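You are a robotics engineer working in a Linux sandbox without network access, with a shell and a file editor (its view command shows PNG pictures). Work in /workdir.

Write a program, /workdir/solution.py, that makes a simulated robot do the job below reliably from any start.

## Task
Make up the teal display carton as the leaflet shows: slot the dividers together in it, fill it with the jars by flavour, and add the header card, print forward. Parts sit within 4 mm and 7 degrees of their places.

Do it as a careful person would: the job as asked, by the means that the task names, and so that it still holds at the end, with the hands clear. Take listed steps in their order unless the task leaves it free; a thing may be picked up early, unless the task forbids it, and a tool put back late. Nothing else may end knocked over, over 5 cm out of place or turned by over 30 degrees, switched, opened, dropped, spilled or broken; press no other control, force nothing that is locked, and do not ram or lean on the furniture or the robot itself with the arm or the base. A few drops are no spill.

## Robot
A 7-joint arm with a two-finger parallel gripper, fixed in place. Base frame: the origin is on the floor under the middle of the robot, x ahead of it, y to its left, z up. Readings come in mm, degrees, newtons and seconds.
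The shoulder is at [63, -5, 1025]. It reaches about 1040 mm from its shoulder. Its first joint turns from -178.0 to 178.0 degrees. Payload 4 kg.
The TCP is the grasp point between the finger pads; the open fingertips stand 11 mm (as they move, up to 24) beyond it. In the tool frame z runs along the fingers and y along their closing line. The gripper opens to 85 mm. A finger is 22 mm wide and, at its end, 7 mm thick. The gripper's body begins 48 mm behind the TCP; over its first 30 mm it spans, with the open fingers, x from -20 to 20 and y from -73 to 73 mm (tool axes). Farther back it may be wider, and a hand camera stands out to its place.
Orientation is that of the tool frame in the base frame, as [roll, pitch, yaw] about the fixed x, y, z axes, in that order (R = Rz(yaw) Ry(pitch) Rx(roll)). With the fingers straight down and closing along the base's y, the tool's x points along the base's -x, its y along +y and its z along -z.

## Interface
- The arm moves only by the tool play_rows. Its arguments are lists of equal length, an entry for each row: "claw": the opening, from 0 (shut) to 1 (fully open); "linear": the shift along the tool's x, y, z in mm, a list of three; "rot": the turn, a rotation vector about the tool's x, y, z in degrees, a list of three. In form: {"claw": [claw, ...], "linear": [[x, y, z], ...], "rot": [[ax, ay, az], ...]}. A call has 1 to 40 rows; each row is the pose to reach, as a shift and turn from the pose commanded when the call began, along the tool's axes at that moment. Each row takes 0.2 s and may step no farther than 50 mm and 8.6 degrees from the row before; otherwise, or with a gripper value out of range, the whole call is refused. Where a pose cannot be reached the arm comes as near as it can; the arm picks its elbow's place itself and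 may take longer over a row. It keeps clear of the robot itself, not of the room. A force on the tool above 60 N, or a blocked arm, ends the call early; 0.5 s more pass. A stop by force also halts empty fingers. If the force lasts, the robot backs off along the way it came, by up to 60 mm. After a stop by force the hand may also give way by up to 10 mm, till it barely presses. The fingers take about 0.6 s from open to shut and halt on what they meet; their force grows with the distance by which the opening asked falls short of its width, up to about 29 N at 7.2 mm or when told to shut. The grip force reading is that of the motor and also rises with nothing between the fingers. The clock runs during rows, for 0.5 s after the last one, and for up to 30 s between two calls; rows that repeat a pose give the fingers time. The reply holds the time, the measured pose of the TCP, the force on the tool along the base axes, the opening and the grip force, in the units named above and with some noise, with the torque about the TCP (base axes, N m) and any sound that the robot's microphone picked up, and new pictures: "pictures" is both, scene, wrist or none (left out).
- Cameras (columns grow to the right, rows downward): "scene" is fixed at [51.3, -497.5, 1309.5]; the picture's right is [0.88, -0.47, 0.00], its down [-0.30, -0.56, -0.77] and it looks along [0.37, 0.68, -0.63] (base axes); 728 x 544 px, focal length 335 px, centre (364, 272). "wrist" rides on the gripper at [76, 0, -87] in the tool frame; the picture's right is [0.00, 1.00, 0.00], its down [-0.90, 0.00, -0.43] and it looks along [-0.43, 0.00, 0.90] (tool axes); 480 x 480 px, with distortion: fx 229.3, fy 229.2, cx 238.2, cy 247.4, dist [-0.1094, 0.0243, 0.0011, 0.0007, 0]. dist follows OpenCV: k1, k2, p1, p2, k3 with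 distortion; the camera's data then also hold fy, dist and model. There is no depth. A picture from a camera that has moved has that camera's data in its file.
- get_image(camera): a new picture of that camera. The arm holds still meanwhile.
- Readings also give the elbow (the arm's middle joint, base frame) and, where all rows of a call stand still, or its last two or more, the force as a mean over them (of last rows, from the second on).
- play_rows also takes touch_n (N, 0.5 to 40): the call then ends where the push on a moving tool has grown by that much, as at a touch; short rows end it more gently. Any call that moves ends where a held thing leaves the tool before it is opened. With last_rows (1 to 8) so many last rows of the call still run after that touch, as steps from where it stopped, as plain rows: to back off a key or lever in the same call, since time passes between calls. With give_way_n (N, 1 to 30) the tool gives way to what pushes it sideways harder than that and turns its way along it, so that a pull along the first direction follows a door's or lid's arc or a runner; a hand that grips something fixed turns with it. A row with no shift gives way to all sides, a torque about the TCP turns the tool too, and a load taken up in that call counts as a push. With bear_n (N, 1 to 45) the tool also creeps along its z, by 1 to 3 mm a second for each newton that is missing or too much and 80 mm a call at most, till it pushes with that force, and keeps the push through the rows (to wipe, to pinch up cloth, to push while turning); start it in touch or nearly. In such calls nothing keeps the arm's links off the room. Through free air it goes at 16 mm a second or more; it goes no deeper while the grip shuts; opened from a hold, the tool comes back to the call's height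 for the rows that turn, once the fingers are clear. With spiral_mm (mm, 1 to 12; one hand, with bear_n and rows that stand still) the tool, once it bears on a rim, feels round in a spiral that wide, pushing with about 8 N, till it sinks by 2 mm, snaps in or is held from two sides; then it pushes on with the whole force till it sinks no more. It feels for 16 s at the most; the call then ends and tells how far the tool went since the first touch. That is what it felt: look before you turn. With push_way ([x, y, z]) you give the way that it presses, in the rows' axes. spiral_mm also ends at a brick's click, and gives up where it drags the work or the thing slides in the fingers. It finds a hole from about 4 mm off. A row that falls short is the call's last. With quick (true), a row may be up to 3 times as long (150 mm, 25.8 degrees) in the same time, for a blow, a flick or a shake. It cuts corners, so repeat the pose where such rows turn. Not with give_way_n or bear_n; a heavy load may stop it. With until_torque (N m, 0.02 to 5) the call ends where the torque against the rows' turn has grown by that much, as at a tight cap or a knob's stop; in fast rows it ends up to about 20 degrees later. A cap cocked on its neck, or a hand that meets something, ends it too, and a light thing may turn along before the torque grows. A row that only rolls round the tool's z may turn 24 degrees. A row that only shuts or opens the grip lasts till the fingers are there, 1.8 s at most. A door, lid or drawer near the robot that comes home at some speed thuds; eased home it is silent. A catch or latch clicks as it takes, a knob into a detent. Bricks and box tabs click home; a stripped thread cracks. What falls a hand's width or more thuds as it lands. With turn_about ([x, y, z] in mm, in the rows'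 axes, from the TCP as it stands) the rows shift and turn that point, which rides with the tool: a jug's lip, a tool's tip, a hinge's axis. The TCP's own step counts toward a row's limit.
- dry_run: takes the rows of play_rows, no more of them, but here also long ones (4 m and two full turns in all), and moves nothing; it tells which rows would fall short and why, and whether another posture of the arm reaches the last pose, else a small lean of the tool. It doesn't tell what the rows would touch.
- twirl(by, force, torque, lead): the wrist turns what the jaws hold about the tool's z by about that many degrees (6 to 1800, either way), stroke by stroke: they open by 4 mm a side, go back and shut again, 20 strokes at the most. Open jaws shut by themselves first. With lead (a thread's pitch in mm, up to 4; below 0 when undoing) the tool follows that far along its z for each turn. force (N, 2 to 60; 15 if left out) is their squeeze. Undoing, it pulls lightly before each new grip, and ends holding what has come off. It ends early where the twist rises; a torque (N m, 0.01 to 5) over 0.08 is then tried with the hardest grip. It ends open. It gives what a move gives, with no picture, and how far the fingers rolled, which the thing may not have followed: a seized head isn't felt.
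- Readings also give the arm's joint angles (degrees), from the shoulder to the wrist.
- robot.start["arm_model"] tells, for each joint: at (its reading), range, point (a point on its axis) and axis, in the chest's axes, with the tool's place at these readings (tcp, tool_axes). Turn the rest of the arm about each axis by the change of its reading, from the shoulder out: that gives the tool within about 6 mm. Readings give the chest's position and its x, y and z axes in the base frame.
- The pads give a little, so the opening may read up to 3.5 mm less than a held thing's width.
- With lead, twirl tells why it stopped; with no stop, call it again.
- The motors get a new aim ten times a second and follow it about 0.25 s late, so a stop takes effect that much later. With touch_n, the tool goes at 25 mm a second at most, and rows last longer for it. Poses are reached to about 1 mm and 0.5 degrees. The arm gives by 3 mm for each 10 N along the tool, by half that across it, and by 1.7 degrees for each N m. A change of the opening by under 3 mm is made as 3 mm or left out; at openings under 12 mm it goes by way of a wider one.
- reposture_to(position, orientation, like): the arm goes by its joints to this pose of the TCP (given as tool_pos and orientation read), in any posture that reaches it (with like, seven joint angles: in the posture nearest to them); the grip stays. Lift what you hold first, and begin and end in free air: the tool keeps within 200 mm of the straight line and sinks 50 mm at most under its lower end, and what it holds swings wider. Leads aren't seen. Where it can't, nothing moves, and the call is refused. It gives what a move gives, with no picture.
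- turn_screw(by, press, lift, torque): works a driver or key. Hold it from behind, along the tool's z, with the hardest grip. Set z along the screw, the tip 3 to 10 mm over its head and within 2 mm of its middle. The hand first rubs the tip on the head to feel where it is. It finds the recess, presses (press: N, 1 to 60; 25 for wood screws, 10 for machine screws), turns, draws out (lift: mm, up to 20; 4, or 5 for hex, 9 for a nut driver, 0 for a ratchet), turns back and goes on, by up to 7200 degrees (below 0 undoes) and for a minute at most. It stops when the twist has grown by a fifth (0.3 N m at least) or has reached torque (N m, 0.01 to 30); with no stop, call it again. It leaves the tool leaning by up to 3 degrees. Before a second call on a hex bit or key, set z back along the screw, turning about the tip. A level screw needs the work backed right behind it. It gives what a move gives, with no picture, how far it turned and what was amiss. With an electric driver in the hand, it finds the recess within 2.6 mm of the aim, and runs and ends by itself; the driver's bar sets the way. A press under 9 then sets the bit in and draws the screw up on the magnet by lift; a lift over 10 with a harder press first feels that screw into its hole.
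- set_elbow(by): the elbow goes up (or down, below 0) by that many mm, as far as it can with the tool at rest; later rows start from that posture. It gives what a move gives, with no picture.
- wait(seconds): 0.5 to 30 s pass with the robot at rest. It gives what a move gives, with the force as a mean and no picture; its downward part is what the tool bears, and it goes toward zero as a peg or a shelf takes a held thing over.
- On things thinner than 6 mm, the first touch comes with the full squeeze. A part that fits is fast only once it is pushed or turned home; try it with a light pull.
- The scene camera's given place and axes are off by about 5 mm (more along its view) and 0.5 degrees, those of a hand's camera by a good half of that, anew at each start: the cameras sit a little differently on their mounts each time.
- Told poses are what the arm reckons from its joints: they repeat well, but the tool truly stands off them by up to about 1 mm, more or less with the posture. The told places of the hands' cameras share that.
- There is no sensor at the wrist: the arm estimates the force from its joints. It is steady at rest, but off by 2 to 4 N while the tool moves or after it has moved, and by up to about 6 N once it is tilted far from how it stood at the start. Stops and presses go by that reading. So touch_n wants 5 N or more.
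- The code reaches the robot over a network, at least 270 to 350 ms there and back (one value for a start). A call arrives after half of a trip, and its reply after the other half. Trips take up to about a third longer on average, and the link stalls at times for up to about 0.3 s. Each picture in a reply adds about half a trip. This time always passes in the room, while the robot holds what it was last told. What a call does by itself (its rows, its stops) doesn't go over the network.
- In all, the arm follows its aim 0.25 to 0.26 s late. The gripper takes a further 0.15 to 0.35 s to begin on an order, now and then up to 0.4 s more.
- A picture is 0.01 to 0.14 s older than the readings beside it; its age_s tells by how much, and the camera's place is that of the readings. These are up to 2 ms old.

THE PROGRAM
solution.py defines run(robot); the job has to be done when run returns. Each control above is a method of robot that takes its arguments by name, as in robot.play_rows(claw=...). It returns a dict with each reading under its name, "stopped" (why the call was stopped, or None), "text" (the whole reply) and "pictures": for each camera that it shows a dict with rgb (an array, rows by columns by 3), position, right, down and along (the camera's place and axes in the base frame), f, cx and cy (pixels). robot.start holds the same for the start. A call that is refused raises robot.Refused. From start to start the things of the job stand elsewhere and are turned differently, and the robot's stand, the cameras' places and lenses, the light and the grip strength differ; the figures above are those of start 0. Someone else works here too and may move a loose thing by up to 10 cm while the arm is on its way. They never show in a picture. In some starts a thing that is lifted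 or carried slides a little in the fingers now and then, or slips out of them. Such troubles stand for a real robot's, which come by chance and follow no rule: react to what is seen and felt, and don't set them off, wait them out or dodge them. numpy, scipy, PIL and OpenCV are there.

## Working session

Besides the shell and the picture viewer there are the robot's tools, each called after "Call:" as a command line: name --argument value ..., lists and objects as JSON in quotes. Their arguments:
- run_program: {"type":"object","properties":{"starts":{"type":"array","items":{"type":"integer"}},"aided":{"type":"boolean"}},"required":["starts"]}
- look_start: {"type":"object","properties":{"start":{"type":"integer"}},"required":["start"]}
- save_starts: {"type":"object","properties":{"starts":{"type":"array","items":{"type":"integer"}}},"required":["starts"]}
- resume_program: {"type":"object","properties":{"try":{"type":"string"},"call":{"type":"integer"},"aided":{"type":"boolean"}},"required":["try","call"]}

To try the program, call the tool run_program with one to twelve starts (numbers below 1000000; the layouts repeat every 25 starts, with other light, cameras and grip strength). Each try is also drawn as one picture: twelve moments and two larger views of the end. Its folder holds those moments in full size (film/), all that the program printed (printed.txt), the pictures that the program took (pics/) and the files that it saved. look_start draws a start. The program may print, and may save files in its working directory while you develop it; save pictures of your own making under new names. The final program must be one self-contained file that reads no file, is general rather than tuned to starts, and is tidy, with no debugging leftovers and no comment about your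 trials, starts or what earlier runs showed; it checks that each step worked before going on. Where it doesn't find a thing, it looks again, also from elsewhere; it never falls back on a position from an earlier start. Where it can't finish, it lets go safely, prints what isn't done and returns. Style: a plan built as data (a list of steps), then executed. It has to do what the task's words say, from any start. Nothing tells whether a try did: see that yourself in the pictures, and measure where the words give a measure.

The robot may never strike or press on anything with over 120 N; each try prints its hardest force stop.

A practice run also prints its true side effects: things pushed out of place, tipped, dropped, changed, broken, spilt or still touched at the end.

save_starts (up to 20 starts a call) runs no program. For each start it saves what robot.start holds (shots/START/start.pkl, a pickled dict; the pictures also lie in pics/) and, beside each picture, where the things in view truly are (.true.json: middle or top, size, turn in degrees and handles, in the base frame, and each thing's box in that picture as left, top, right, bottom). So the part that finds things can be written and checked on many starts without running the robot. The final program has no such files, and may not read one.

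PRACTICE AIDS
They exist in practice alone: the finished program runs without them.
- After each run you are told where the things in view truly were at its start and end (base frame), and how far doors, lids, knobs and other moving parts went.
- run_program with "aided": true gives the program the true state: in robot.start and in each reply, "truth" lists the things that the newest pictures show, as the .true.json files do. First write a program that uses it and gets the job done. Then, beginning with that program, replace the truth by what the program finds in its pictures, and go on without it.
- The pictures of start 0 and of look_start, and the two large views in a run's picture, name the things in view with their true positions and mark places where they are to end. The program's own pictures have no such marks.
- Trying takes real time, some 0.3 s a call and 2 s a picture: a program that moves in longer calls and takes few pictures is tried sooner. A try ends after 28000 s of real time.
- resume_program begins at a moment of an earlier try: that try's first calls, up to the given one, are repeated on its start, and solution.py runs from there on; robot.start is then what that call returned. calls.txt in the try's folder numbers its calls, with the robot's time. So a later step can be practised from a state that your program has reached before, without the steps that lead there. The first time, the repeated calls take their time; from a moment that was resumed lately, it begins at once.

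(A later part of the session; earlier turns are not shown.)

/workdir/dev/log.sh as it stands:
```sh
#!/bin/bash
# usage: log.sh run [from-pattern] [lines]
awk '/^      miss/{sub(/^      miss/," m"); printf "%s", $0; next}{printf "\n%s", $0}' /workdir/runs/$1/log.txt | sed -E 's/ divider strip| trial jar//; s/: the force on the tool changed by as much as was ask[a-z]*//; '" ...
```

Call:
run_program --starts '[16,17,18,19,20,21,22,23,24,15,6,8]' --aided true

```text
start 16: the program ran to its end; ended at 712 s after 184 calls; force stops 0; side effects: none; picture: runs/017_start16/film.png
truly, at the start (base frame, mm): display carton middle [617.0, -200.0, 767.0], turned -135.0 degrees; brown divider strip middle [752.0, 107.0, 771.0], turned -167.0 degrees; white divider strip middle [770.0, 27.0, 771.0], turned -167.0 degrees; brown divider strip middle [761.0, 67.0, 771.0], turned -167.0 degrees; white divider strip middle [779.0, -13.0, 771.0], turned -167.0 degrees; header card middle [787.0, -51.0, 821.0], turned -167.0 degrees; orange trial jar middle [647.0, 170.0, 782.0], turned -93.0 degrees; orange trial jar middle [497.0, -57.0, 782.0], turned -49.0 degrees; orange trial jar middle [463.0, -341.0, 782.0], turned 15.0 degrees; lemon trial jar middle [571.0, -13.0, 782.0], turned -33.0 degrees; lemon trial jar middle [424.0, -262.0, 782.0], turned -71.0 degrees; lemon trial jar middle [579.0, -449.0, 782.0], turned 161.0 degrees; guava trial jar middle [576.0, 94.0, 782.0], turned -50.0 degrees; guava trial jar middle [398.0, -118.0, 782.0], turned -40.0 degrees; guava trial jar middle [345.0, -212.0, 782.0], turned 19.0 degrees; slotted block middle [770.0, 24.0, 751.0], turned -167.0 degrees
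truly, at the end (base frame, mm): display carton middle [625.0, -199.0, 767.0], turned -135.0 degrees; brown divider strip middle [643.0, -217.0, 769.0], turned -135.0 degrees; white divider strip middle [643.0, -176.0, 769.0], turned 135.0 degrees; brown divider strip middle [602.0, -177.0, 769.0], turned -135.0 degrees; white divider strip middle [602.0, -217.0, 769.0], turned 135.0 degrees; header card middle [686.0, -261.0, 819.0], turned -135.0 degrees; orange trial jar middle [702.0, -197.0, 786.0], turned -128.0 degrees; orange trial jar middle [621.0, -117.0, 786.0], turned -4.0 degrees; orange trial jar middle [663.0, -157.0, 786.0], turned 60.0 degrees; lemon trial jar middle [623.0, -197.0, 786.0], turned -2.0 degrees; lemon trial jar middle [582.0, -157.0, 786.0], turned 19.0 degrees; lemon trial jar middle [663.0, -237.0, 786.0], turned -158.0 degrees; guava trial jar middle [622.0, -278.0, 786.0], turned -72.0 degrees; guava trial jar middle [541.0, -197.0, 786.0], turned -100.0 degrees; guava trial jar middle [582.0, -236.0, 786.0], turned -20.0 degrees; drink mix display leaflet middle [844.0, -327.0, 873.0], turned -142.0 degrees
Could not put the lemon jar in the back row: the lemon jar is not where it was
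The display is made up.

start 17: the program ran to its end; ended at 431 s after 108 calls; force stops 0; side effects: none; picture: runs/017_start17/film.png
truly, at the start (base frame, mm): display carton middle [596.0, -23.0, 767.0], turned -124.0 degrees; brown divider strip middle [712.0, 197.0, 771.0], turned -144.0 degrees; white divider strip middle [760.0, 130.0, 771.0], turned -144.0 degrees; brown divider strip middle [736.0, 164.0, 771.0], turned -144.0 degrees; white divider strip middle [784.0, 97.0, 771.0], turned -144.0 degrees; header card middle [807.0, 65.0, 821.0], turned -144.0 degrees; orange trial jar middle [701.0, 339.0, 782.0], turned 130.0 degrees; orange trial jar middle [488.0, 97.0, 782.0], turned -46.0 degrees; orange trial jar middle [467.0, -132.0, 782.0], turned -44.0 degrees; lemon trial jar middle [520.0, 175.0, 782.0], turned 163.0 degrees; lemon trial jar middle [417.0, -78.0, 782.0], turned -65.0 degrees; lemon trial jar middle [488.0, -227.0, 782.0], turned -78.0 degrees; guava trial jar middle [616.0, 205.0, 782.0], turned -54.0 degrees; guava trial jar middle [430.0, 43.0, 782.0], turned -61.0 degrees; guava trial jar middle [314.0, -52.0, 782.0], turned 153.0 degrees
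truly, at the end (base frame, mm): display carton middle [601.0, -20.0, 767.0], turned -124.0 degrees; brown divider strip middle [621.0, -34.0, 769.0], turned -124.0 degrees; white divider strip middle [613.0, 5.0, 769.0], turned 146.0 degrees; brown divider strip middle [574.0, -2.0, 769.0], turned -124.0 degrees; white divider strip middle [581.0, -42.0, 769.0], turned 146.0 degrees; header card middle [711.0, 197.0, 821.0], turned -145.0 degrees; orange trial jar middle [675.0, -4.0, 786.0], turned 104.0 degrees; orange trial jar middle [488.0, 97.0, 782.0], turned -46.0 degrees; orange trial jar middle [467.0, -132.0, 782.0], turned -44.0 degrees; lemon trial jar middle [608.0, 134.0, 765.0], turned 73.0 degrees; lemon trial jar middle [417.0, -78.0, 782.0], turned -65.0 degrees; lemon trial jar middle [488.0, -227.0, 782.0], turned -78.0 degrees; guava trial jar middle [616.0, 205.0, 782.0], turned -54.0 degrees; guava trial jar middle [430.0, 43.0, 782.0], turned -61.0 degrees; guava trial jar middle [314.0, -52.0, 782.0], turned 153.0 degrees; drink mix display leaflet middle [739.0, -227.0, 873.0], turned -134.0 degrees
Could not put the lemon jar in the back row: the lemon jar has slipped out of the fingers
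Could not put the lemon jar in the back row: some jars are not in sight
Not done: put the lemon jar in the back row; put the guava jar in the back row; put the orange jar in the middle row; put the lemon jar in the middle row; put the guava jar in the middle row; put the orange jar in the front row; put the lemon jar in the front row; put the guava jar in the front row; check the jars; bring the header's slot within reach; add the header card, print forward; put the carton back; check the display

start 18: the program ran to its end; ended at 537 s after 134 calls; force stops 0; side effects: none; picture: runs/017_start18/film.png
truly, at the start (base frame, mm): display carton middle [634.0, -240.0, 767.0], turned -147.0 degrees; brown divider strip middle [743.0, 46.0, 771.0], turned -149.0 degrees; white divider strip middle [786.0, -24.0, 771.0], turned -149.0 degrees; brown divider strip middle [765.0, 11.0, 771.0], turned -149.0 degrees; white divider strip middle [807.0, -59.0, 771.0], turned -149.0 degrees; header card middle [828.0, -92.0, 821.0], turned -149.0 degrees; orange trial jar middle [721.0, 159.0, 782.0], turned -55.0 degrees; orange trial jar middle [512.0, -63.0, 782.0], turned -56.0 degrees; orange trial jar middle [461.0, -291.0, 782.0], turned 153.0 degrees; lemon trial jar middle [565.0, -1.0, 782.0], turned -62.0 degrees; lemon trial jar middle [357.0, -261.0, 782.0], turned -43.0 degrees; lemon trial jar middle [492.0, -380.0, 782.0], turned -39.0 degrees; guava trial jar middle [639.0, 46.0, 782.0], turned 28.0 degrees; guava trial jar middle [448.0, -119.0, 782.0], turned 9.0 degrees; guava trial jar middle [414.0, -219.0, 782.0], turned -49.0 degrees; slotted block middle [787.0, -26.0, 751.0], turned -149.0 degrees
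truly, at the end (base frame, mm): display carton middle [641.0, -241.0, 767.0], turned -147.0 degrees; brown divider strip middle [654.0, -262.0, 769.0], turned -147.0 degrees; white divider strip middle [663.0, -222.0, 769.0], turned 122.0 degrees; brown divider strip middle [624.0, -213.0, 769.0], turned -147.0 degrees; white divider strip middle [615.0, -253.0, 769.0], turned 121.0 degrees; header card middle [744.0, 47.0, 821.0], turned -149.0 degrees; orange trial jar middle [715.0, -254.0, 786.0], turned -84.0 degrees; orange trial jar middle [512.0, -63.0, 782.0], turned -56.0 degrees; orange trial jar middle [566.0, -203.0, 814.0], turned 134.0 degrees; lemon trial jar middle [565.0, -1.0, 782.0], turned -62.0 degrees; lemon trial jar middle [357.0, -261.0, 782.0], turned -43.0 degrees; lemon trial jar middle [670.0, -286.0, 786.0], turned -4.0 degrees; guava trial jar middle [623.0, -318.0, 786.0], turned 23.0 degrees; guava trial jar middle [448.0, -119.0, 782.0], turned 9.0 degrees; guava trial jar middle [414.0, -219.0, 782.0], turned -49.0 degrees
Could not slot in the front brown divider: the brown card did not go in
Could not put the guava jar in the back row: the guava jar has slipped out of the fingers
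Could not put the orange jar in the middle row: the orange jar has slipped out of the fingers
Could not put the orange jar in the middle row: some jars are not in sight
Not done: put the orange jar in the middle row; put the lemon jar in the middle row; put the guava jar in the middle row; put the orange jar in the front row; put the lemon jar in the front row; put the guava jar in the front row; check the jars; bring the header's slot within reach; add the header card, print forward; put the carton back; check the display

start 19: the program ran to its end; ended at 707 s after 180 calls; force stops 0; side effects: none; picture: runs/017_start19/film.png
truly, at the start (base frame, mm): display carton middle [622.0, -269.0, 767.0], turned -136.0 degrees; brown divider strip middle [714.0, -57.0, 771.0], turned -135.0 degrees; white divider strip middle [772.0, -115.0, 771.0], turned -135.0 degrees; brown divider strip middle [743.0, -86.0, 771.0], turned -135.0 degrees; white divider strip middle [801.0, -144.0, 771.0], turned -135.0 degrees; header card middle [829.0, -171.0, 821.0], turned -135.0 degrees; orange trial jar middle [727.0, 58.0, 782.0], turned -174.0 degrees; orange trial jar middle [526.0, -168.0, 782.0], turned -46.0 degrees; orange trial jar middle [482.0, -342.0, 782.0], turned -132.0 degrees; lemon trial jar middle [579.0, -76.0, 782.0], turned -15.0 degrees; lemon trial jar middle [364.0, -340.0, 782.0], turned -113.0 degrees; lemon trial jar middle [577.0, -511.0, 782.0], turned -165.0 degrees; guava trial jar middle [637.0, -3.0, 782.0], turned 58.0 degrees; guava trial jar middle [455.0, -203.0, 782.0], turned -61.0 degrees; guava trial jar middle [409.0, -276.0, 782.0], turned -49.0 degrees; slotted block middle [774.0, -117.0, 751.0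], turned -135.0 degrees
truly, at the end (base frame, mm): display carton middle [624.0, -268.0, 767.0], turned -136.0 degrees; brown divider strip middle [641.0, -285.0, 769.0], turned -136.0 degrees; white divider strip middle [641.0, -245.0, 769.0], turned 135.0 degrees; brown divider strip middle [601.0, -245.0, 769.0], turned -136.0 degrees; white divider strip middle [600.0, -285.0, 769.0], turned 134.0 degrees; header card middle [684.0, -330.0, 819.0], turned -136.0 degrees; orange trial jar middle [662.0, -226.0, 786.0], turned 153.0 degrees; orange trial jar middle [623.0, -185.0, 786.0], turned -81.0 degrees; orange trial jar middle [702.0, -267.0, 786.0], turned -115.0 degrees; lemon trial jar middle [621.0, -265.0, 786.0], turned -25.0 degrees; lemon trial jar middle [582.0, -224.0, 786.0], turned -113.0 degrees; lemon trial jar middle [662.0, -306.0, 786.0], turned -117.0 degrees; guava trial jar middle [621.0, -346.0, 786.0], turned 65.0 degrees; guava trial jar middle [541.0, -265.0, 786.0], turned 18.0 degrees; guava trial jar middle [581.0, -305.0, 786.0], turned 41.0 degrees; drink mix display leaflet middle [871.0, -403.0, 873.0], turned -151.0 degrees
The display is made up.

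start 20: the program ran to its end; ended at 759 s after 195 calls; force stops 0; side effects: none; picture: runs/017_start20/film.png
truly, at the start (base frame, mm): display carton middle [623.0, -149.0, 767.0], turned -150.0 degrees; brown divider strip middle [757.0, 101.0, 771.0], turned -155.0 degrees; white divider strip middle [792.0, 27.0, 771.0], turned -155.0 degrees; brown divider strip middle [774.0, 64.0, 771.0], turned -155.0 degrees; white divider strip middle [809.0, -10.0, 771.0], turned -155.0 degrees; header card middle [826.0, -46.0, 821.0], turned -155.0 degrees; orange trial jar middle [702.0, 211.0, 782.0], turned -137.0 degrees; orange trial jar middle [518.0, -3.0, 782.0], turned -85.0 degrees; orange trial jar middle [494.0, -261.0, 782.0], turned -21.0 degrees; lemon trial jar middle [585.0, 72.0, 782.0], turned -48.0 degrees; lemon trial jar middle [432.0, -196.0, 782.0], turned -74.0 degrees; lemon trial jar middle [563.0, -321.0, 782.0], turned -77.0 degrees; guava trial jar middle [652.0, 115.0, 782.0], turned -27.0 degrees; guava trial jar middle [451.0, -57.0, 782.0], turned 62.0 degrees; guava trial jar middle [366.0, -137.0, 782.0], turned 86.0 degrees
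truly, at the end (base frame, mm): display carton middle [631.0, -153.0, 767.0], turned -150.0 degrees; brown divider strip middle [644.0, -174.0, 769.0], turned -150.0 degrees; white divider strip middle [654.0, -135.0, 769.0], turned 120.0 degrees; brown divider strip middle [615.0, -125.0, 769.0], turned -150.0 degrees; white divider strip middle [605.0, -164.0, 769.0], turned 120.0 degrees; header card middle [674.0, -227.0, 819.0], turned -150.0 degrees; orange trial jar middle [707.0, -170.0, 786.0], turned -171.0 degrees; orange trial jar middle [651.0, -72.0, 786.0], turned -57.0 degrees; orange trial jar middle [679.0, -121.0, 786.0], turned 17.0 degrees; lemon trial jar middle [629.0, -150.0, 786.0], turned -52.0 degrees; lemon trial jar middle [600.0, -100.0, 786.0], turned -115.0 degrees; lemon trial jar middle [658.0, -199.0, 786.0], turned -53.0 degrees; guava trial jar middle [608.0, -228.0, 786.0], turned -44.0 degrees; guava trial jar middle [580.0, -178.0, 786.0], turned -13.0 degrees; guava trial jar middle [551.0, -130.0, 786.0], turned 11.0 degrees; drink mix display leaflet middle [797.0, -318.0, 873.0], turned -136.0 degrees
Could not put the orange jar in the back row: the carton is not where it was
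Could not put the lemon jar in the front row: the lemon jar has slipped out of the fingers
Could not put the lemon jar in the front row: the lemon jar has slipped out of the fingers
The display is made up.

start 21: the program ran to its end; ended at 173 s after 42 calls; force stops 0; side effects: none; picture: runs/017_start21/film.png
truly, at the start (base frame, mm): display carton middle [585.0, -176.0, 767.0], turned -138.0 degrees; brown divider strip middle [703.0, 105.0, 771.0], turned -149.0 degrees; white divider strip middle [744.0, 34.0, 771.0], turned -149.0 degrees; brown divider strip middle [724.0, 69.0, 771.0], turned -149.0 degrees; white divider strip middle [765.0, -1.0, 771.0], turned -149.0 degrees; header card middle [785.0, -35.0, 821.0], turned -149.0 degrees; orange trial jar middle [633.0, 175.0, 782.0], turned -57.0 degrees; orange trial jar middle [466.0, -27.0, 782.0], turned -159.0 degrees; orange trial jar middle [442.0, -281.0, 782.0], turned 102.0 degrees; lemon trial jar middle [543.0, 23.0, 782.0], turned -41.0 degrees; lemon trial jar middle [389.0, -187.0, 782.0], turned -68.0 degrees; lemon trial jar middle [503.0, -351.0, 782.0], turned 103.0 degrees; guava trial jar middle [509.0, 110.0, 782.0], turned 159.0 degrees; guava trial jar middle [423.0, -99.0, 782.0], turned -111.0 degrees; guava trial jar middle [280.0, -183.0, 782.0], turned 54.0 degrees; slotted block middle [746.0, 31.0, 751.0], turned -149.0 degrees
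truly, at the end (base frame, mm): display carton middle [585.0, -176.0, 767.0], turned -138.0 degrees; brown divider strip middle [703.0, 105.0, 771.0], turned -149.0 degrees; white divider strip middle [744.0, 34.0, 771.0], turned -149.0 degrees; brown divider strip middle [724.0, 69.0, 771.0], turned -149.0 degrees; white divider strip middle [765.0, -1.0, 771.0], turned -149.0 degrees; header card middle [785.0, -35.0, 821.0], turned -149.0 degrees; orange trial jar middle [633.0, 175.0, 782.0], turned -57.0 degrees; orange trial jar middle [466.0, -27.0, 782.0], turned -159.0 degrees; orange trial jar middle [442.0, -281.0, 782.0], turned 102.0 degrees; lemon trial jar middle [543.0, 23.0, 782.0], turned -41.0 degrees; lemon trial jar middle [389.0, -187.0, 782.0], turned -68.0 degrees; lemon trial jar middle [503.0, -351.0, 782.0], turned 103.0 degrees; guava trial jar middle [509.0, 110.0, 782.0], turned 159.0 degrees; guava trial jar middle [423.0, -99.0, 782.0], turned -111.0 degrees; guava trial jar middle [280.0, -183.0, 782.0], turned 54.0 degrees; slotted block middle [746.0, 31.0, 751.0], turned -149.0 degrees
Could not slot in the back brown divider: the brown card is not where it was
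Could not slot in the back brown divider: the brown card is not where it was
Could not slot in the back brown divider: the brown card is not where it was
Could not slot in the back brown divider: the brown card is not where it was
Could not slot in the back brown divider: the brown card is not where it was
Could not slot in the back brown divider: the brown card is not where it was
Could not slot in the back brown divider: the brown card is not where it was
Not done: slot in the back brown divider; slot in the front brown divider; bring the header within reach; slot in the left white divider; set the header aside to make room for the hand; slot in the right white divider; put the orange jar in the back row; put the lemon jar in the back row; put the guava jar in the back row; put the orange jar in the middle row; put the lemon jar in the middle row; put the guava jar in the middle row; put the orange jar in the front row; put the lemon jar in the front row; put the guava jar in the front row; check the jars; bring the header's slot within reach; add the header card, print forward; put the carton back; check the display

start 22: the program ran to its end; ended at 740 s after 189 calls; force stops 0; side effects: none; picture: runs/017_start22/film.png
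truly, at the start (base frame, mm): display carton middle [585.0, -110.0, 767.0], turned -138.0 degrees; brown divider strip middle [709.0, 85.0, 771.0], turned -145.0 degrees; white divider strip middle [756.0, 18.0, 771.0], turned -145.0 degrees; brown divider strip middle [733.0, 51.0, 771.0], turned -145.0 degrees; white divider strip middle [780.0, -16.0, 771.0], turned -145.0 degrees; header card middle [802.0, -48.0, 821.0], turned -145.0 degrees; orange trial jar middle [667.0, 190.0, 782.0], turned 17.0 degrees; orange trial jar middle [472.0, 30.0, 782.0], turned -150.0 degrees; orange trial jar middle [441.0, -260.0, 782.0], turned 21.0 degrees; lemon trial jar middle [556.0, 71.0, 782.0], turned -43.0 degrees; lemon trial jar middle [381.0, -164.0, 782.0], turned 124.0 degrees; lemon trial jar middle [574.0, -337.0, 782.0], turned -22.0 degrees; guava trial jar middle [587.0, 142.0, 782.0], turned -46.0 degrees; guava trial jar middle [404.0, -30.0, 782.0], turned -83.0 degrees; guava trial jar middle [291.0, -81.0, 782.0], turned 9.0 degrees; drink mix display leaflet middle [856.0, -225.0, 873.0], turned -134.0 degrees
truly, at the end (base frame, mm): display carton middle [595.0, -109.0, 767.0], turned -138.0 degrees; brown divider strip middle [611.0, -128.0, 769.0], turned -138.0 degrees; white divider strip middle [613.0, -87.0, 769.0], turned 131.0 degrees; brown divider strip middle [573.0, -84.0, 769.0], turned -138.0 degrees; white divider strip middle [570.0, -125.0, 769.0], turned 130.0 degrees; header card middle [652.0, -174.0, 819.0], turned -138.0 degrees; orange trial jar middle [672.0, -110.0, 786.0], turned -22.0 degrees; orange trial jar middle [597.0, -26.0, 786.0], turned -100.0 degrees; orange trial jar middle [637.0, -68.0, 786.0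], turned 90.0 degrees; lemon trial jar middle [592.0, -106.0, 786.0], turned -86.0 degrees; lemon trial jar middle [555.0, -63.0, 786.0], turned -139.0 degrees; lemon trial jar middle [630.0, -148.0, 786.0], turned 13.0 degrees; guava trial jar middle [587.0, -186.0, 786.0], turned -61.0 degrees; guava trial jar middle [549.0, -144.0, 786.0], turned -6.0 degrees; guava trial jar middle [513.0, -98.0, 786.0], turned -154.0 degrees; slotted block middle [761.0, 8.0, 751.0], turned -143.0 degrees
Could not put the orange jar in the back row: the orange jar has slipped out of the fingers
The display is made up.

start 23: the program ran to its end; ended at 783 s after 198 calls; force stops 0; side effects: none; picture: runs/017_start23/film.png
truly, at the start (base frame, mm): display carton middle [626.0, -73.0, 767.0], turned -132.0 degrees; brown divider strip middle [718.0, 148.0, 771.0], turned -137.0 degrees; white divider strip middle [774.0, 88.0, 771.0], turned -137.0 degrees; brown divider strip middle [746.0, 118.0, 771.0], turned -137.0 degrees; white divider strip middle [802.0, 58.0, 771.0], turned -137.0 degrees; header card middle [829.0, 30.0, 821.0], turned -137.0 degrees; orange trial jar middle [676.0, 272.0, 782.0], turned 8.0 degrees; orange trial jar middle [473.0, 36.0, 782.0], turned -5.0 degrees; orange trial jar middle [462.0, -218.0, 782.0], turned -86.0 degrees; lemon trial jar middle [546.0, 89.0, 782.0], turned -24.0 degrees; lemon trial jar middle [403.0, -132.0, 782.0], turned -56.0 degrees; lemon trial jar middle [531.0, -343.0, 782.0], turned 93.0 degrees; guava trial jar middle [635.0, 153.0, 782.0], turned -58.0 degrees; guava trial jar middle [371.0, -16.0, 782.0], turned -151.0 degrees; guava trial jar middle [319.0, -75.0, 782.0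], turned -149.0 degrees; drink mix display leaflet middle [834.0, -247.0, 873.0], turned -153.0 degrees
truly, at the end (base frame, mm): display carton middle [634.0, -73.0, 767.0], turned -133.0 degrees; brown divider strip middle [651.0, -89.0, 769.0], turned -133.0 degrees; white divider strip middle [650.0, -49.0, 769.0], turned 137.0 degrees; brown divider strip middle [610.0, -50.0, 769.0], turned -133.0 degrees; white divider strip middle [611.0, -90.0, 769.0], turned 137.0 degrees; header card middle [696.0, -131.0, 819.0], turned -133.0 degrees; orange trial jar middle [711.0, -66.0, 786.0], turned -17.0 degrees; orange trial jar middle [626.0, 11.0, 786.0], turned -80.0 degrees; orange trial jar middle [669.0, -27.0, 786.0], turned -111.0 degrees; lemon trial jar middle [631.0, -70.0, 786.0], turned -71.0 degrees; lemon trial jar middle [588.0, -31.0, 786.0], turned -104.0 degrees; lemon trial jar middle [674.0, -108.0, 786.0], turned 142.0 degrees; guava trial jar middle [633.0, -150.0, 786.0], turned -50.0 degrees; guava trial jar middle [594.0, -112.0, 786.0], turned -58.0 degrees; guava trial jar middle [551.0, -73.0, 786.0], turned -37.0 degrees; drink mix display leaflet middle [834.0, -247.0, 873.0], turned -153.0 degrees
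Could not slot in the left white divider: the white card is out of reach
Could not slot in the left white divider: the white card is out of reach
Could not slot in the left white divider: the white card is out of reach
Could not slot in the left white divider: the white card is out of reach
The display is made up.

start 24: the program ran to its end; ended at 183 s after 44 calls; force stops 0; side effects: none; picture: runs/017_start24/film.png
truly, at the start (base frame, mm): display carton middle [560.0, -170.0, 767.0], turned -48.0 degrees; brown divider strip middle [711.0, 53.0, 771.0], turned -157.0 degrees; white divider strip middle [743.0, -22.0, 771.0], turned -157.0 degrees; brown divider strip middle [727.0, 15.0, 771.0], turned -157.0 degrees; white divider strip middle [760.0, -60.0, 771.0], turned -157.0 degrees; header card middle [775.0, -96.0, 821.0], turned -157.0 degrees; orange trial jar middle [679.0, 144.0, 782.0], turned -10.0 degrees; orange trial jar middle [442.0, -81.0, 782.0], turned -49.0 degrees; orange trial jar middle [421.0, -352.0, 782.0], turned -17.0 degrees; lemon trial jar middle [489.0, -20.0, 782.0], turned 164.0 degrees; lemon trial jar middle [408.0, -247.0, 782.0], turned 39.0 degrees; lemon trial jar middle [513.0, -418.0, 782.0], turned -54.0 degrees; guava trial jar middle [584.0, 83.0, 782.0], turned -11.0 degrees; guava trial jar middle [382.0, -139.0, 782.0], turned -56.0 degrees; guava trial jar middle [325.0, -207.0, 782.0], turned -24.0 degrees
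truly, at the end (base frame, mm): display carton middle [560.0, -170.0, 767.0], turned -48.0 degrees; brown divider strip middle [711.0, 53.0, 771.0], turned -157.0 degrees; white divider strip middle [743.0, -22.0, 771.0], turned -157.0 degrees; brown divider strip middle [727.0, 15.0, 771.0], turned -157.0 degrees; white divider strip middle [760.0, -60.0, 771.0], turned -157.0 degrees; header card middle [775.0, -96.0, 821.0], turned -157.0 degrees; orange trial jar middle [679.0, 144.0, 782.0], turned -10.0 degrees; orange trial jar middle [442.0, -81.0, 782.0], turned -49.0 degrees; orange trial jar middle [421.0, -352.0, 782.0], turned -17.0 degrees; lemon trial jar middle [489.0, -20.0, 782.0], turned 164.0 degrees; lemon trial jar middle [408.0, -247.0, 782.0], turned 39.0 degrees; lemon trial jar middle [513.0, -418.0, 782.0], turned -54.0 degrees; guava trial jar middle [584.0, 83.0, 782.0], turned -11.0 degrees; guava trial jar middle [382.0, -139.0, 782.0], turned -56.0 degrees; guava trial jar middle [325.0, -207.0, 782.0], turned -24.0 degrees; slotted block middle [745.0, -25.0, 751.0], turned -157.0 degrees
Could not slot in the back brown divider: the brown card is not where it was
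Could not slot in the back brown divider: the brown card is not where it was
Could not slot in the back brown divider: the brown card is not where it was
Could not slot in the back brown divider: the brown card is not where it was
Could not slot in the back brown divider: the brown card is not where it was
Could not slot in the back brown divider: the brown card is not where it was
Could not slot in the back brown divider: the brown card is not where it was
Not done: slot in the back brown divider; slot in the front brown divider; bring the header within reach; slot in the left white divider; set the header aside to make room for the hand; slot in the right white divider; put the orange jar in the back row; put the lemon jar in the back row; put the guava jar in the back row; put the orange jar in the middle row; put the lemon jar in the middle row; put the guava jar in the middle row; put the orange jar in the front row; put the lemon jar in the front row; put the guava jar in the front row; check the jars; bring the header's slot within reach; add the header card, print forward; put the carton back; check the display

start 15: the program ran to its end; ended at 705 s after 178 calls; force stops 0; side effects: none; picture: runs/017_start15/film.png
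truly, at the start (base frame, mm): display carton middle [563.0, -170.0, 767.0], turned -124.0 degrees; brown divider strip middle [665.0, 82.0, 771.0], turned -130.0 degrees; white divider strip middle [728.0, 29.0, 771.0], turned -130.0 degrees; brown divider strip middle [696.0, 56.0, 771.0], turned -130.0 degrees; white divider strip middle [759.0, 3.0, 771.0], turned -130.0 degrees; header card middle [789.0, -22.0, 821.0], turned -130.0 degrees; orange trial jar middle [674.0, 201.0, 782.0], turned 178.0 degrees; orange trial jar middle [465.0, -16.0, 782.0], turned -53.0 degrees; orange trial jar middle [424.0, -263.0, 782.0], turned -54.0 degrees; lemon trial jar middle [492.0, 67.0, 782.0], turned -34.0 degrees; lemon trial jar middle [337.0, -179.0, 782.0], turned -163.0 degrees; lemon trial jar middle [514.0, -347.0, 782.0], turned 53.0 degrees; guava trial jar middle [590.0, 132.0, 782.0], turned 179.0 degrees; guava trial jar middle [384.0, -46.0, 782.0], turned -135.0 degrees; guava trial jar middle [301.0, -97.0, 782.0], turned -116.0 degrees; slotted block middle [730.0, 28.0, 751.0], turned -130.0 degrees
truly, at the end (base frame, mm): display carton middle [573.0, -171.0, 767.0], turned -122.0 degrees; brown divider strip middle [593.0, -184.0, 769.0], turned -122.0 degrees; white divider strip middle [584.0, -145.0, 769.0], turned 148.0 degrees; brown divider strip middle [545.0, -154.0, 769.0], turned -122.0 degrees; white divider strip middle [554.0, -193.0, 769.0], turned 148.0 degrees; header card middle [646.0, -217.0, 819.0], turned -122.0 degrees; orange trial jar middle [649.0, -152.0, 786.0], turned 141.0 degrees; orange trial jar middle [551.0, -91.0, 786.0], turned -152.0 degrees; orange trial jar middle [600.0, -121.0, 786.0], turned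 27.0 degrees; lemon trial jar middle [570.0, -170.0, 786.0], turned 29.0 degrees; lemon trial jar middle [520.0, -139.0, 786.0], turned 160.0 degrees; lemon trial jar middle [618.0, -200.0, 786.0], turned 114.0 degrees; guava trial jar middle [587.0, -248.0, 786.0], turned -171.0 degrees; guava trial jar middle [539.0, -218.0, 786.0], turned -32.0 degrees; guava trial jar middle [490.0, -188.0, 786.0], turned 7.0 degrees; drink mix display leaflet middle [801.0, -296.0, 873.0], turned -130.0 degrees
The display is made up.

start 6: the program ran to its end; ended at 734 s after 184 calls; force stops 0; side effects: none; picture: runs/017_start6/film.png
truly, at the start (base frame, mm): display carton middle [607.0, -184.0, 767.0], turned 56.0 degrees; brown divider strip middle [700.0, 26.0, 771.0], turned -107.0 degrees; white divider strip middle [779.0, 3.0, 771.0], turned -107.0 degrees; brown divider strip middle [740.0, 14.0, 771.0], turned -107.0 degrees; white divider strip middle [818.0, -9.0, 771.0], turned -107.0 degrees; header card middle [856.0, -20.0, 821.0], turned -107.0 degrees; orange trial jar middle [707.0, 184.0, 782.0], turned 41.0 degrees; orange trial jar middle [466.0, -27.0, 782.0], turned -58.0 degrees; orange trial jar middle [422.0, -274.0, 782.0], turned 173.0 degrees; lemon trial jar middle [514.0, 38.0, 782.0], turned -142.0 degrees; lemon trial jar middle [295.0, -220.0, 782.0], turned 66.0 degrees; lemon trial jar middle [504.0, -349.0, 782.0], turned -147.0 degrees; guava trial jar middle [592.0, 104.0, 782.0], turned 103.0 degrees; guava trial jar middle [437.0, -119.0, 782.0], turned -57.0 degrees; guava trial jar middle [336.0, -153.0, 782.0], turned -35.0 degrees; slotted block middle [782.0, 2.0, 751.0], turned -107.0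 degrees
truly, at the end (base frame, mm): display carton middle [608.0, -182.0, 767.0], turned 58.0 degrees; brown divider strip middle [586.0, -169.0, 769.0], turned -122.0 degrees; white divider strip middle [596.0, -209.0, 769.0], turned 148.0 degrees; brown divider strip middle [635.0, -199.0, 769.0], turned -122.0 degrees; white divider strip middle [626.0, -160.0, 769.0], turned 148.0 degrees; header card middle [535.0, -136.0, 819.0], turned 58.0 degrees; orange trial jar middle [531.0, -203.0, 786.0], turned 19.0 degrees; orange trial jar middle [628.0, -262.0, 786.0], turned -143.0 degrees; orange trial jar middle [582.0, -233.0, 786.0], turned -122.0 degrees; lemon trial jar middle [611.0, -184.0, 786.0], turned -79.0 degrees; lemon trial jar middle [659.0, -215.0, 786.0], turned -151.0 degrees; lemon trial jar middle [564.0, -154.0, 786.0], turned -86.0 degrees; guava trial jar middle [593.0, -106.0, 786.0], turned 114.0 degrees; guava trial jar middle [641.0, -136.0, 786.0], turned -93.0 degrees; guava trial jar middle [688.0, -167.0, 786.0], turned -82.0 degrees; drink mix display leaflet middle [859.0, -259.0, 873.0], turned -138.0 degrees
The display is made up.

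start 8: the program ran to its end; ended at 753 s after 194 calls; force stops 0; side effects: none; picture: runs/017_start8/film.png
truly, at the start (base frame, mm): display carton middle [446.0, 536.0, 767.0], turned -33.0 degrees; brown divider strip middle [204.0, 643.0, 771.0], turned -56.0 degrees; white divider strip middle [272.0, 688.0, 771.0], turned -56.0 degrees; brown divider strip middle [238.0, 665.0, 771.0], turned -56.0 degrees; white divider strip middle [306.0, 711.0, 771.0], turned -56.0 degrees; header card middle [339.0, 732.0, 821.0], turned -56.0 degrees; orange trial jar middle [69.0, 676.0, 782.0], turned -24.0 degrees; orange trial jar middle [290.0, 380.0, 782.0], turned 30.0 degrees; orange trial jar middle [565.0, 356.0, 782.0], turned 45.0 degrees; lemon trial jar middle [222.0, 432.0, 782.0], turned 43.0 degrees; lemon trial jar middle [483.0, 311.0, 782.0], turned 13.0 degrees; lemon trial jar middle [621.0, 444.0, 782.0], turned -5.0 degrees; guava trial jar middle [162.0, 562.0, 782.0], turned 25.0 degrees; guava trial jar middle [385.0, 291.0, 782.0], turned 51.0 degrees; guava trial jar middle [440.0, 210.0, 782.0], turned 157.0 degrees; slotted block middle [274.0, 690.0, 751.0], turned -56.0 degrees
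truly, at the end (base frame, mm): display carton middle [450.0, 533.0, 767.0], turned -33.0 degrees; brown divider strip middle [464.0, 553.0, 769.0], turned 147.0 degrees; white divider strip middle [424.0, 545.0, 769.0], turned -123.0 degrees; brown divider strip middle [432.0, 505.0, 769.0], turned 147.0 degrees; white divider strip middle [472.0, 513.0, 769.0], turned -123.0 degrees; header card middle [497.0, 604.0, 819.0], turned -33.0 degrees; orange trial jar middle [432.0, 610.0, 786.0], turned -57.0 degrees; orange trial jar middle [369.0, 511.0, 786.0], turned -23.0 degrees; orange trial jar middle [400.0, 560.0, 786.0], turned 62.0 degrees; lemon trial jar middle [417.0, 479.0, 786.0], turned 125.0 degrees; lemon trial jar middle [450.0, 531.0, 786.0], turned 55.0 degrees; lemon trial jar middle [480.0, 578.0, 786.0], turned -41.0 degrees; guava trial jar middle [528.0, 546.0, 786.0], turned -81.0 degrees; guava trial jar middle [496.0, 498.0, 786.0], turned 53.0 degrees; guava trial jar middle [464.0, 449.0, 786.0], turned -71.0 degrees; drink mix display leaflet middle [618.0, 718.0, 873.0], turned -49.0 degrees
The display is made up.
```

```bash
cd /workdir; for s in 21 24; do grep -E "note_block|sight_block|calibrated" runs/017_start$s/log.txt | cut -c1-200 | head -8; echo; done;  grep -E "note_block|sight_block|PRINT|=====" runs/017_start23/log.txt | cut -c1-200 | head -34
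```

```text
calibrated [0.32 0.13 2.58] [-0.45 0.01 0.16] <584.3 -176.9 739.3|-138.4 -0.0 0.0> 0.71 [0.64 0.84 0.84 0.82 0.84 0.86]
note_block <743.5 33.7 739.3|-149.0 -0.0 0.0> 0 0.71
sight_block <743.7 33.6 739.3|-149.3 -0.0 0.0> moved <-0.1 0.2 0.0|-0.3 -0.0 0.0> [0.17 0.62 0.95 0.84 0.43] [0.01 -0.09 -0.12 -0.08 2.29] [-0 0.04 -0.14 -0.12 -5.03]
note_block <743.5 33.6 739.3|-149.1 -0.0 0.0> 0 0.69 0.70
sight_block <743.8 33.4 739.3|-149.3 -0.0 0.0> moved <-0.2 0.4 0.0|-0.2 -0.0 0.0> [0.12 0.54 0.92 0.89 0.43] [-0 -0.16 -0.02 -0.11 2.29] [0.07 -0.03 -0.21 -0.1 -4.99]
note_block <743.9 33.7 739.3|-149.1 -0.0 0.0> 0 0.72 0.72
sight_block <743.8 33.5 739.3|-149.3 -0.0 0.0> moved <0.2 0.2 0.0|-0.2 -0.0 0.0> [0.17 0.62 0.92 0.87 0.43] [0.04 -0.12 -0.04 -0.16 2.33] [0.03 -0.05 -0.17 -0.09 -4.88]
note_block <743.5 33.4 739.3|-149.1 -0.0 0.0> 0 0.69 0.68

calibrated [1.19 3.23 2.29] [0.07 0.21 -0.05] <559.0 -170.1 740.4|-47.8 -0.0 0.0> 0.86 [0.7 0.88 0.96 0.88 0.76 0.94]
note_block <740.9 -22.4 740.4|-156.0 -0.0 0.0> 0 0.65
sight_block <741.7 -22.1 740.4|-156.4 -0.0 0.0> moved <-0.8 0.0 0.0|-0.3 -0.0 0.0> [0.29 0.62 1 0.89 0.4] [-0.12 -0.01 0.11 0.09 -0.76] [0.16 0.19 -0.23 -0.37 -4.47]
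note_block <740.5 -22.3 740.4|-155.8 -0.0 0.0> 0 0.63 0.64
sight_block <741.1 -22.2 740.4|-156.4 -0.0 0.0> moved <-0.6 0.2 0.0|-0.6 -0.0 0.0> [0.29 0.62 0.92 0.92 0.07] [-0.08 -0.05 -0.06 -0 1.41] [0.22 0.19 -0.25 -0.48 -4.96]
note_block <741.1 -22.1 740.4|-156.0 -0.0 0.0> 0 0.60 0.61
sight_block <741.2 -22.8 740.4|-156.4 -0.0 0.0> moved <0.3 0.7 0.0|-0.4 -0.0 0.0> [0.25 0.62 0.97 0.87 0.2] [-0.1 -0.03 -0.06 -0.02 1.76] [0.21 0.17 -0.25 -0.44 -5.06]
note_block <741.8 -21.8 740.4|-156.1 -0.0 0.0> 0 0.56 0.56

===== find the carton
===== find the cards and the jars
note_block <774.0 87.5 738.9|-136.9 -0.0 0.0> 0 0.87
===== slot in the back brown divider
sight_block <773.7 87.9 738.9|-137.1 -0.0 0.0> moved <-0.1 -0.4 0.0|-0.2 -0.0 0.0> [0.71 0.75 1 1 0.86] [-0.04 -0.06 0.04 0.08 -0.2] [-0.06 -0.03 -0.14 0.03 -1.9]
sight_block <774.1 87.8 738.9|-137.2 -0.0 0.0> moved <-0.2 0.3 0.0|-0.1 -0.0 0.0> [0.77 0.83 1 1 0.93] [-0.09 -0.02 0.07 0.05 -0.2] [0.21 0.17 -0.24 -0.46 -1.29]
===== slot in the front brown divider
sight_block <773.7 87.8 738.9|-137.1 -0.0 0.0> moved <0.3 -0.3 0.0|0.1 -0.0 0.0> [0.71 1 1 0.94] [-0.09 0.13 0.08 -0.2] [-0.06 -0.09 -0 -0.19]
sight_block <774.1 88.0 738.9|-137.2 -0.0 0.0> moved <-0.4 0.1 0.0|-0.1 -0.0 0.0> [0.77 1 1 0.95] [0.05 0.04 -0.01 -0.02] [0.2 -0.02 -0.36 -0.13]
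===== bring the header within reach
===== slot in the left white divider
sight_block <773.2 88.9 738.9|-137.1 -0.0 0.0> moved <0.1 -1.2 0.0|0.1 -0.0 0.0> [1 1 0.24] [0.16 0.13 -2.16] [-0.11 -0.04 6.35]
PRINT Could not slot in the left white divider: the white card is out of reach
note_block <773.5 87.9 738.9|-137.2 -0.0 0.0> 0 0.93 0.93
sight_block <773.5 88.3 738.9|-137.1 -0.0 0.0> moved <-0.3 -0.3 0.0|0.1 -0.0 0.0> [1 1 0.27] [0.19 0.18 -2.86] [-0.11 -0.11 5.48]
PRINT Could not slot in the left white divider: the white card is out of reach
note_block <772.6 88.2 738.9|-137.2 -0.0 0.0> 0 0.93 0.93
sight_block <773.3 87.8 738.9|-137.2 -0.0 0.0> moved <-0.2 0.8 0.0|-0.0 -0.0 0.0> [1 1 0.2] [0.22 0.17 -3.02] [-0.16 -0.08 5.55]
PRINT Could not slot in the left white divider: the white card is out of reach
note_block <773.1 87.8 738.9|-137.2 -0.0 0.0> 0 0.92 0.92
sight_block <773.3 88.4 738.9|-137.1 -0.0 0.0> moved <-0.6 -0.4 0.0|0.1 -0.0 0.0> [1 1 0.27] [0.17 0.19 -3] [-0.1 -0.08 5.53]
PRINT Could not slot in the left white divider: the white card is out of reach
note_block <772.7 88.3 738.9|-137.1 -0.0 0.0> 0 0.94 0.94
sight_block <773.3 87.6 738.9|-137.2 -0.0 0.0> moved <0.0 0.9 0.0|-0.1 -0.0 0.0> [1 1 0.24] [0.18 0.18 -2.98] [-0.13 -0.14 5.42]
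sight_block <772.9 87.6 738.9|-136.9 -0.0 0.0> moved <0.3 -0.2 0.0|0.3 -0.0 0.0> [0.96 0.91 0.17] [0.21 0.18 -3.13] [-0.08 -0.18 5.3]
===== set the header aside to make room for the hand
sight_block <771.7 87.9 738.9|-137.1 -0.0 0.0> moved <0.7 -1.1 0.0|-0.1 -0.0 0.0> [0.84 0.83] [0.1 -2.32] [0.09 1.35]
sight_block <771.8 88.1 738.9|-137.2 -0.0 0.0> moved <-0.2 -0.0 0.0|-0.1 -0.0 0.0> [0.79 0.82] [0.11 -2.43] [-0 1.3]
===== slot in the right white divider
sight_block <771.3 88.0 738.9|-137.5 -0.0 0.0> moved <0.4 -0.3 0.0|-0.3 -0.0 0.0> [1 1] [0.11 0.07] [-0.21 0.2]
sight_block <771.3 87.9 738.9|-137.5 -0.0 0.0> moved <0.1 0.1 0.0|-0.1 -0.0 0.0> [1 1] [0.05 0.64] [-0.12 0.25]
===== put the orange jar in the back row
===== put the lemon jar in the back row
===== put the guava jar in the back row
```

View /workdir/runs/017_start18/film.png

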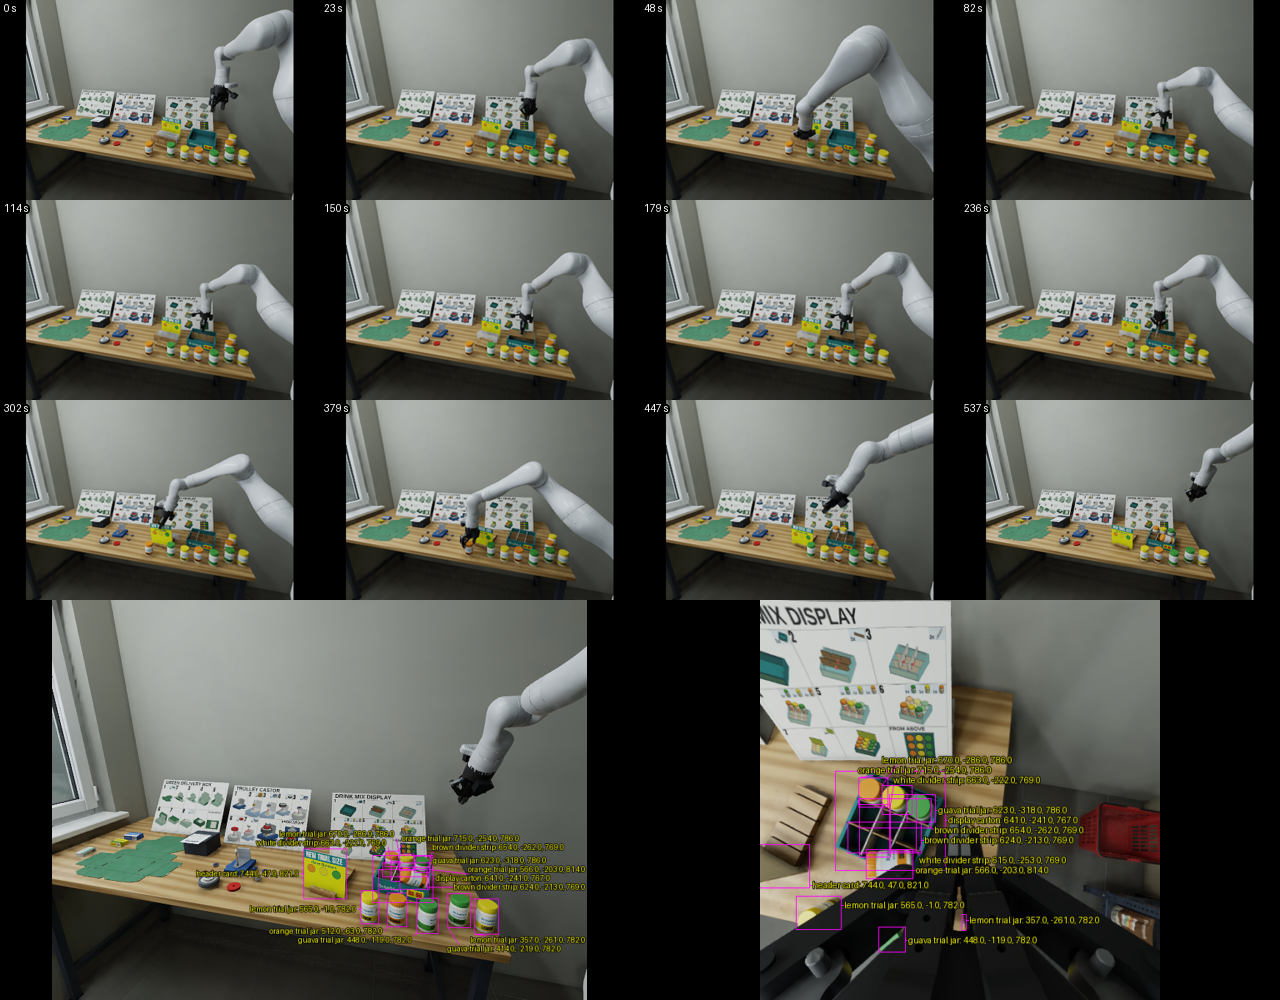

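```bash
cd /workdir && for s in 17 18 20 22; do echo "--- $s"; W=210 dev/log.sh 017_start$s ===== 2000 | grep -B4 -A4 "has slipped" | grep -vE "fit_carton|note_carton"; done; W=150 dev/log.sh 017_start21 "slot in the back" 8;  W=150 dev/log.sh 017_start24 "slot in the back" 8; W=150 dev/log.sh 017_start23 "slot in the left" 5
```

```text
--- 17
  #98 play_ 18 P t381 [557.8 106.9 925.3] F [-1.6 -0.8 -1.9] op 29.20 stopped in row 9: the held thing left the tool; the commanded pose is  
      TRUE header card (711.0, 197.0, 821.0) -145.00 0
      TRUE orange (675.0, -4.0, 786.0) 104.00 0
      TRUE lemon (608.0, 134.0, 765.0) 73.00 90 m [-31.86 176.24 3.26] [6.18 0.12 28.72]
PRINT Could not put the lemon jar in the back row: the lemon jar has slipped out of the fingers
  #99 play_ 11 P t385 [430.7 -14.1 1089.5] F [0 0.1 -1.3] op 0.00   m [-0.39 -0.26 -0.23] [-0.03 -0.2 -0.04]
--- 18
  #109 play_ 2  t439 [636.3 45.5 818] F [3 0.3 0.5] op 49.10   m [-0.09 -0.06 -0.1] [-0.02 -0.16 -0.08]
grasp guava jar 49.10
  #110 play_ 22 P t441 [636.5 45.3 925.1] F [-0.5 0.5 0.3] op 38.40 stopped in row 5: the held thing left the tool; the commanded pose is  
      TRUE guava (638.0, 46.0, 782.0) 28.00 0 m [-10.19 362.94 -1.01] [1.06 0.01 4.04]
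PRINT Could not put the guava jar in the back row: the guava jar has slipped out of the fingers
  #111 play_ 11 P t444 [482.3 -176.8 1089.4] F [1.3 -1.2 -0.1] op 0.00   m [0.11 -0.38 -0.05] [0.17 -0.1 -0.19]
--
      TRUE brown (624.0, -213.0, 769.0) -147.00 0
      TRUE white (615.0, -253.0, 769.0) 121.00 1
      TRUE orange (566.0, -203.0, 814.0) 134.00 68
      TRUE guava (623.0, -318.0, 786.0) 23.00 0 m [-66.74 -55.37 12.23] [1.28 -0.11 6.92]
PRINT Could not put the orange jar in the middle row: the orange jar has slipped out of the fingers
  #125 play_ 9 P t496 [481.5 -176.7 1089.6] F [0.3 -0.4 1.1] op 0.00   m [-0.3 -0.6 0.47] [0.08 0.1 -0.03]
--- 20
      TRUE lemon (432.0, -195.0, 782.0) -74.00 0 m [0.28 -0.13 0.43] [-0.07 0.08 0.16]
grasp lemon jar 49.30
  #146 play_ 16 P t563 [432.2 -194.6 917.6] F [-0.2 0.9 -1.1] op 31.90 stopped in row 4: the held thing left the tool; the commanded pose is  
      TRUE lemon (433.0, -195.0, 782.0) -65.00 0 m [-136.95 -133.88 18.34] [9.32 0.13 43.61]
PRINT Could not put the lemon jar in the front row: the lemon jar has slipped out of the fingers
  #147 play_ 11 P t566 [467.6 -108 1089.6] F [-2.4 -0.8 -2.4] op 0.00   m [0.08 0.81 0.3] [0.14 -0.1 0.05]
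--
      TRUE lemon (432.0, -195.0, 782.0) -65.00 0 m [0.1 0.25 0.22] [0.03 0.08 0.16]
grasp lemon jar 49.50
  #153 play_ 16 P t588 [432.1 -195.1 923.9] F [-0.7 1.1 -1.4] op 32.80 stopped in row 5: the held thing left the tool; the commanded pose is  
      TRUE lemon (432.0, -195.0, 782.0) -71.00 0 m [-136.32 -134.01 24.65] [9.3 0.13 43.5]
PRINT Could not put the lemon jar in the front row: the lemon jar has slipped out of the fingers
  #154 play_ 11 P t591 [467.6 -108.6 1089.8] F [-1.5 0.4 -1.4] op 0.00   m [-0.13 0.25 0.69] [0.04 -0.2 0.05]
--- 22
      TRUE orange (666.0, 191.0, 782.0) 17.00 0 m [-0.65 0.68 -0.2] [-0.16 0 -0.02]
grasp orange jar 50.10
  #90 play_ 21 P t356 [665.8 189.7 923.3] F [-0.7 0.3 0.2] op 15.60 stopped in row 5: the held thing left the tool; the commanded pose is  
      TRUE orange (664.0, 189.0, 782.0) 8.00 0 m [-61.16 294.4 8.26] [6.24 -0.15 30.12]
PRINT Could not put the orange jar in the back row: the orange jar has slipped out of the fingers
  #91 play_ 13 P t360 [428.1 -75.3 1088.9] F [2 -0.5 0.4] op 0.00   m [-0.36 0.14 -0.01] [0.31 0 0.16]
===== slot in the back brown divider
  #14 play_ 14 P t50 [611.6 154.1 878.7] F [0.8 1.1 0] op 14.90   m [-0.39 0.22 0.21] [0.04 0.13 -0.08]
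sight_block <743.7 33.6 739.3|-149.3 -0.0 0.0> moved <-0.1 0.2 0.0|-0.3 -0.0 0.0> [0.17 0.62 0.95 0.84 0.43] [0.01 -0.09 -0.12 -0.08 2.29] [-0 0.04 -0
PRINT Could not slot in the back brown divider: the brown card is not where it was
  #15 play_ 13 P t55 [423.1 -122.7 1089.1] F [1.5 2.4 -0.1] op 0.00   m [0.04 -0.32 -0.23] [-0.09 0.1 0.02]
fit_carton [0.23 0.03 -0 0.03] [107] [169]
fit_carton [0.23 0.03 -0 -0.43] [107] [169]
note_carton <584.0 -176.8 739.3|-138.4 -0.0 0.0> 0.63
===== slot in the back brown divider
  #14 play_ 13 P t51 [623.9 112.6 879.6] F [0.7 -1.4 -1.7] op 14.80   m [-0.86 -0.43 0.07] [0.16 -0.17 -0.06]
sight_block <741.7 -22.1 740.4|-156.4 -0.0 0.0> moved <-0.8 0.0 0.0|-0.3 -0.0 0.0> [0.29 0.62 1 0.89 0.4] [-0.12 -0.01 0.11 0.09 -0.76] [0.16 0.19 -0.
PRINT Could not slot in the back brown divider: the brown card is not where it was
  #15 set_e 0  t55 [624.3 112 880.1] F [-1.4 1 -1.3] op 14.80  
  #16 play_ 13 P t58 [397.5 -116.3 1090.7] F [-0.2 -0.1 -0.5] op 0.00   m [0.04 -0.77 0.3] [0.06 0.2 0.08]
fit_carton [-0.09 0.37 -0 0.04] [123] [169]
fit_carton [-0.09 0.37 -0 0.16] [123] [169]
===== slot in the left white divider
  #45 play_ 19 P t192 [704.4 163.2 877.2] F [0.5 1.8 1.8] op 14.90   m [-1.01 -0.32 -1.18] [-0.06 0.22 0.06]
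sight_block <773.2 88.9 738.9|-137.1 -0.0 0.0> moved <0.1 -1.2 0.0|0.1 -0.0 0.0> [1 1 0.24] [0.16 0.13 -2.16] [-0.11 -0.04 6.35]
PRINT Could not slot in the left white divider: the white card is out of reach
  #46 play_ 13 P t196 [460.4 -50.3 1087.6] F [1 3 -0.6] op 0.00   m [-0.64 -0.17 -1.15] [0.1 0.2 -0.15]
```

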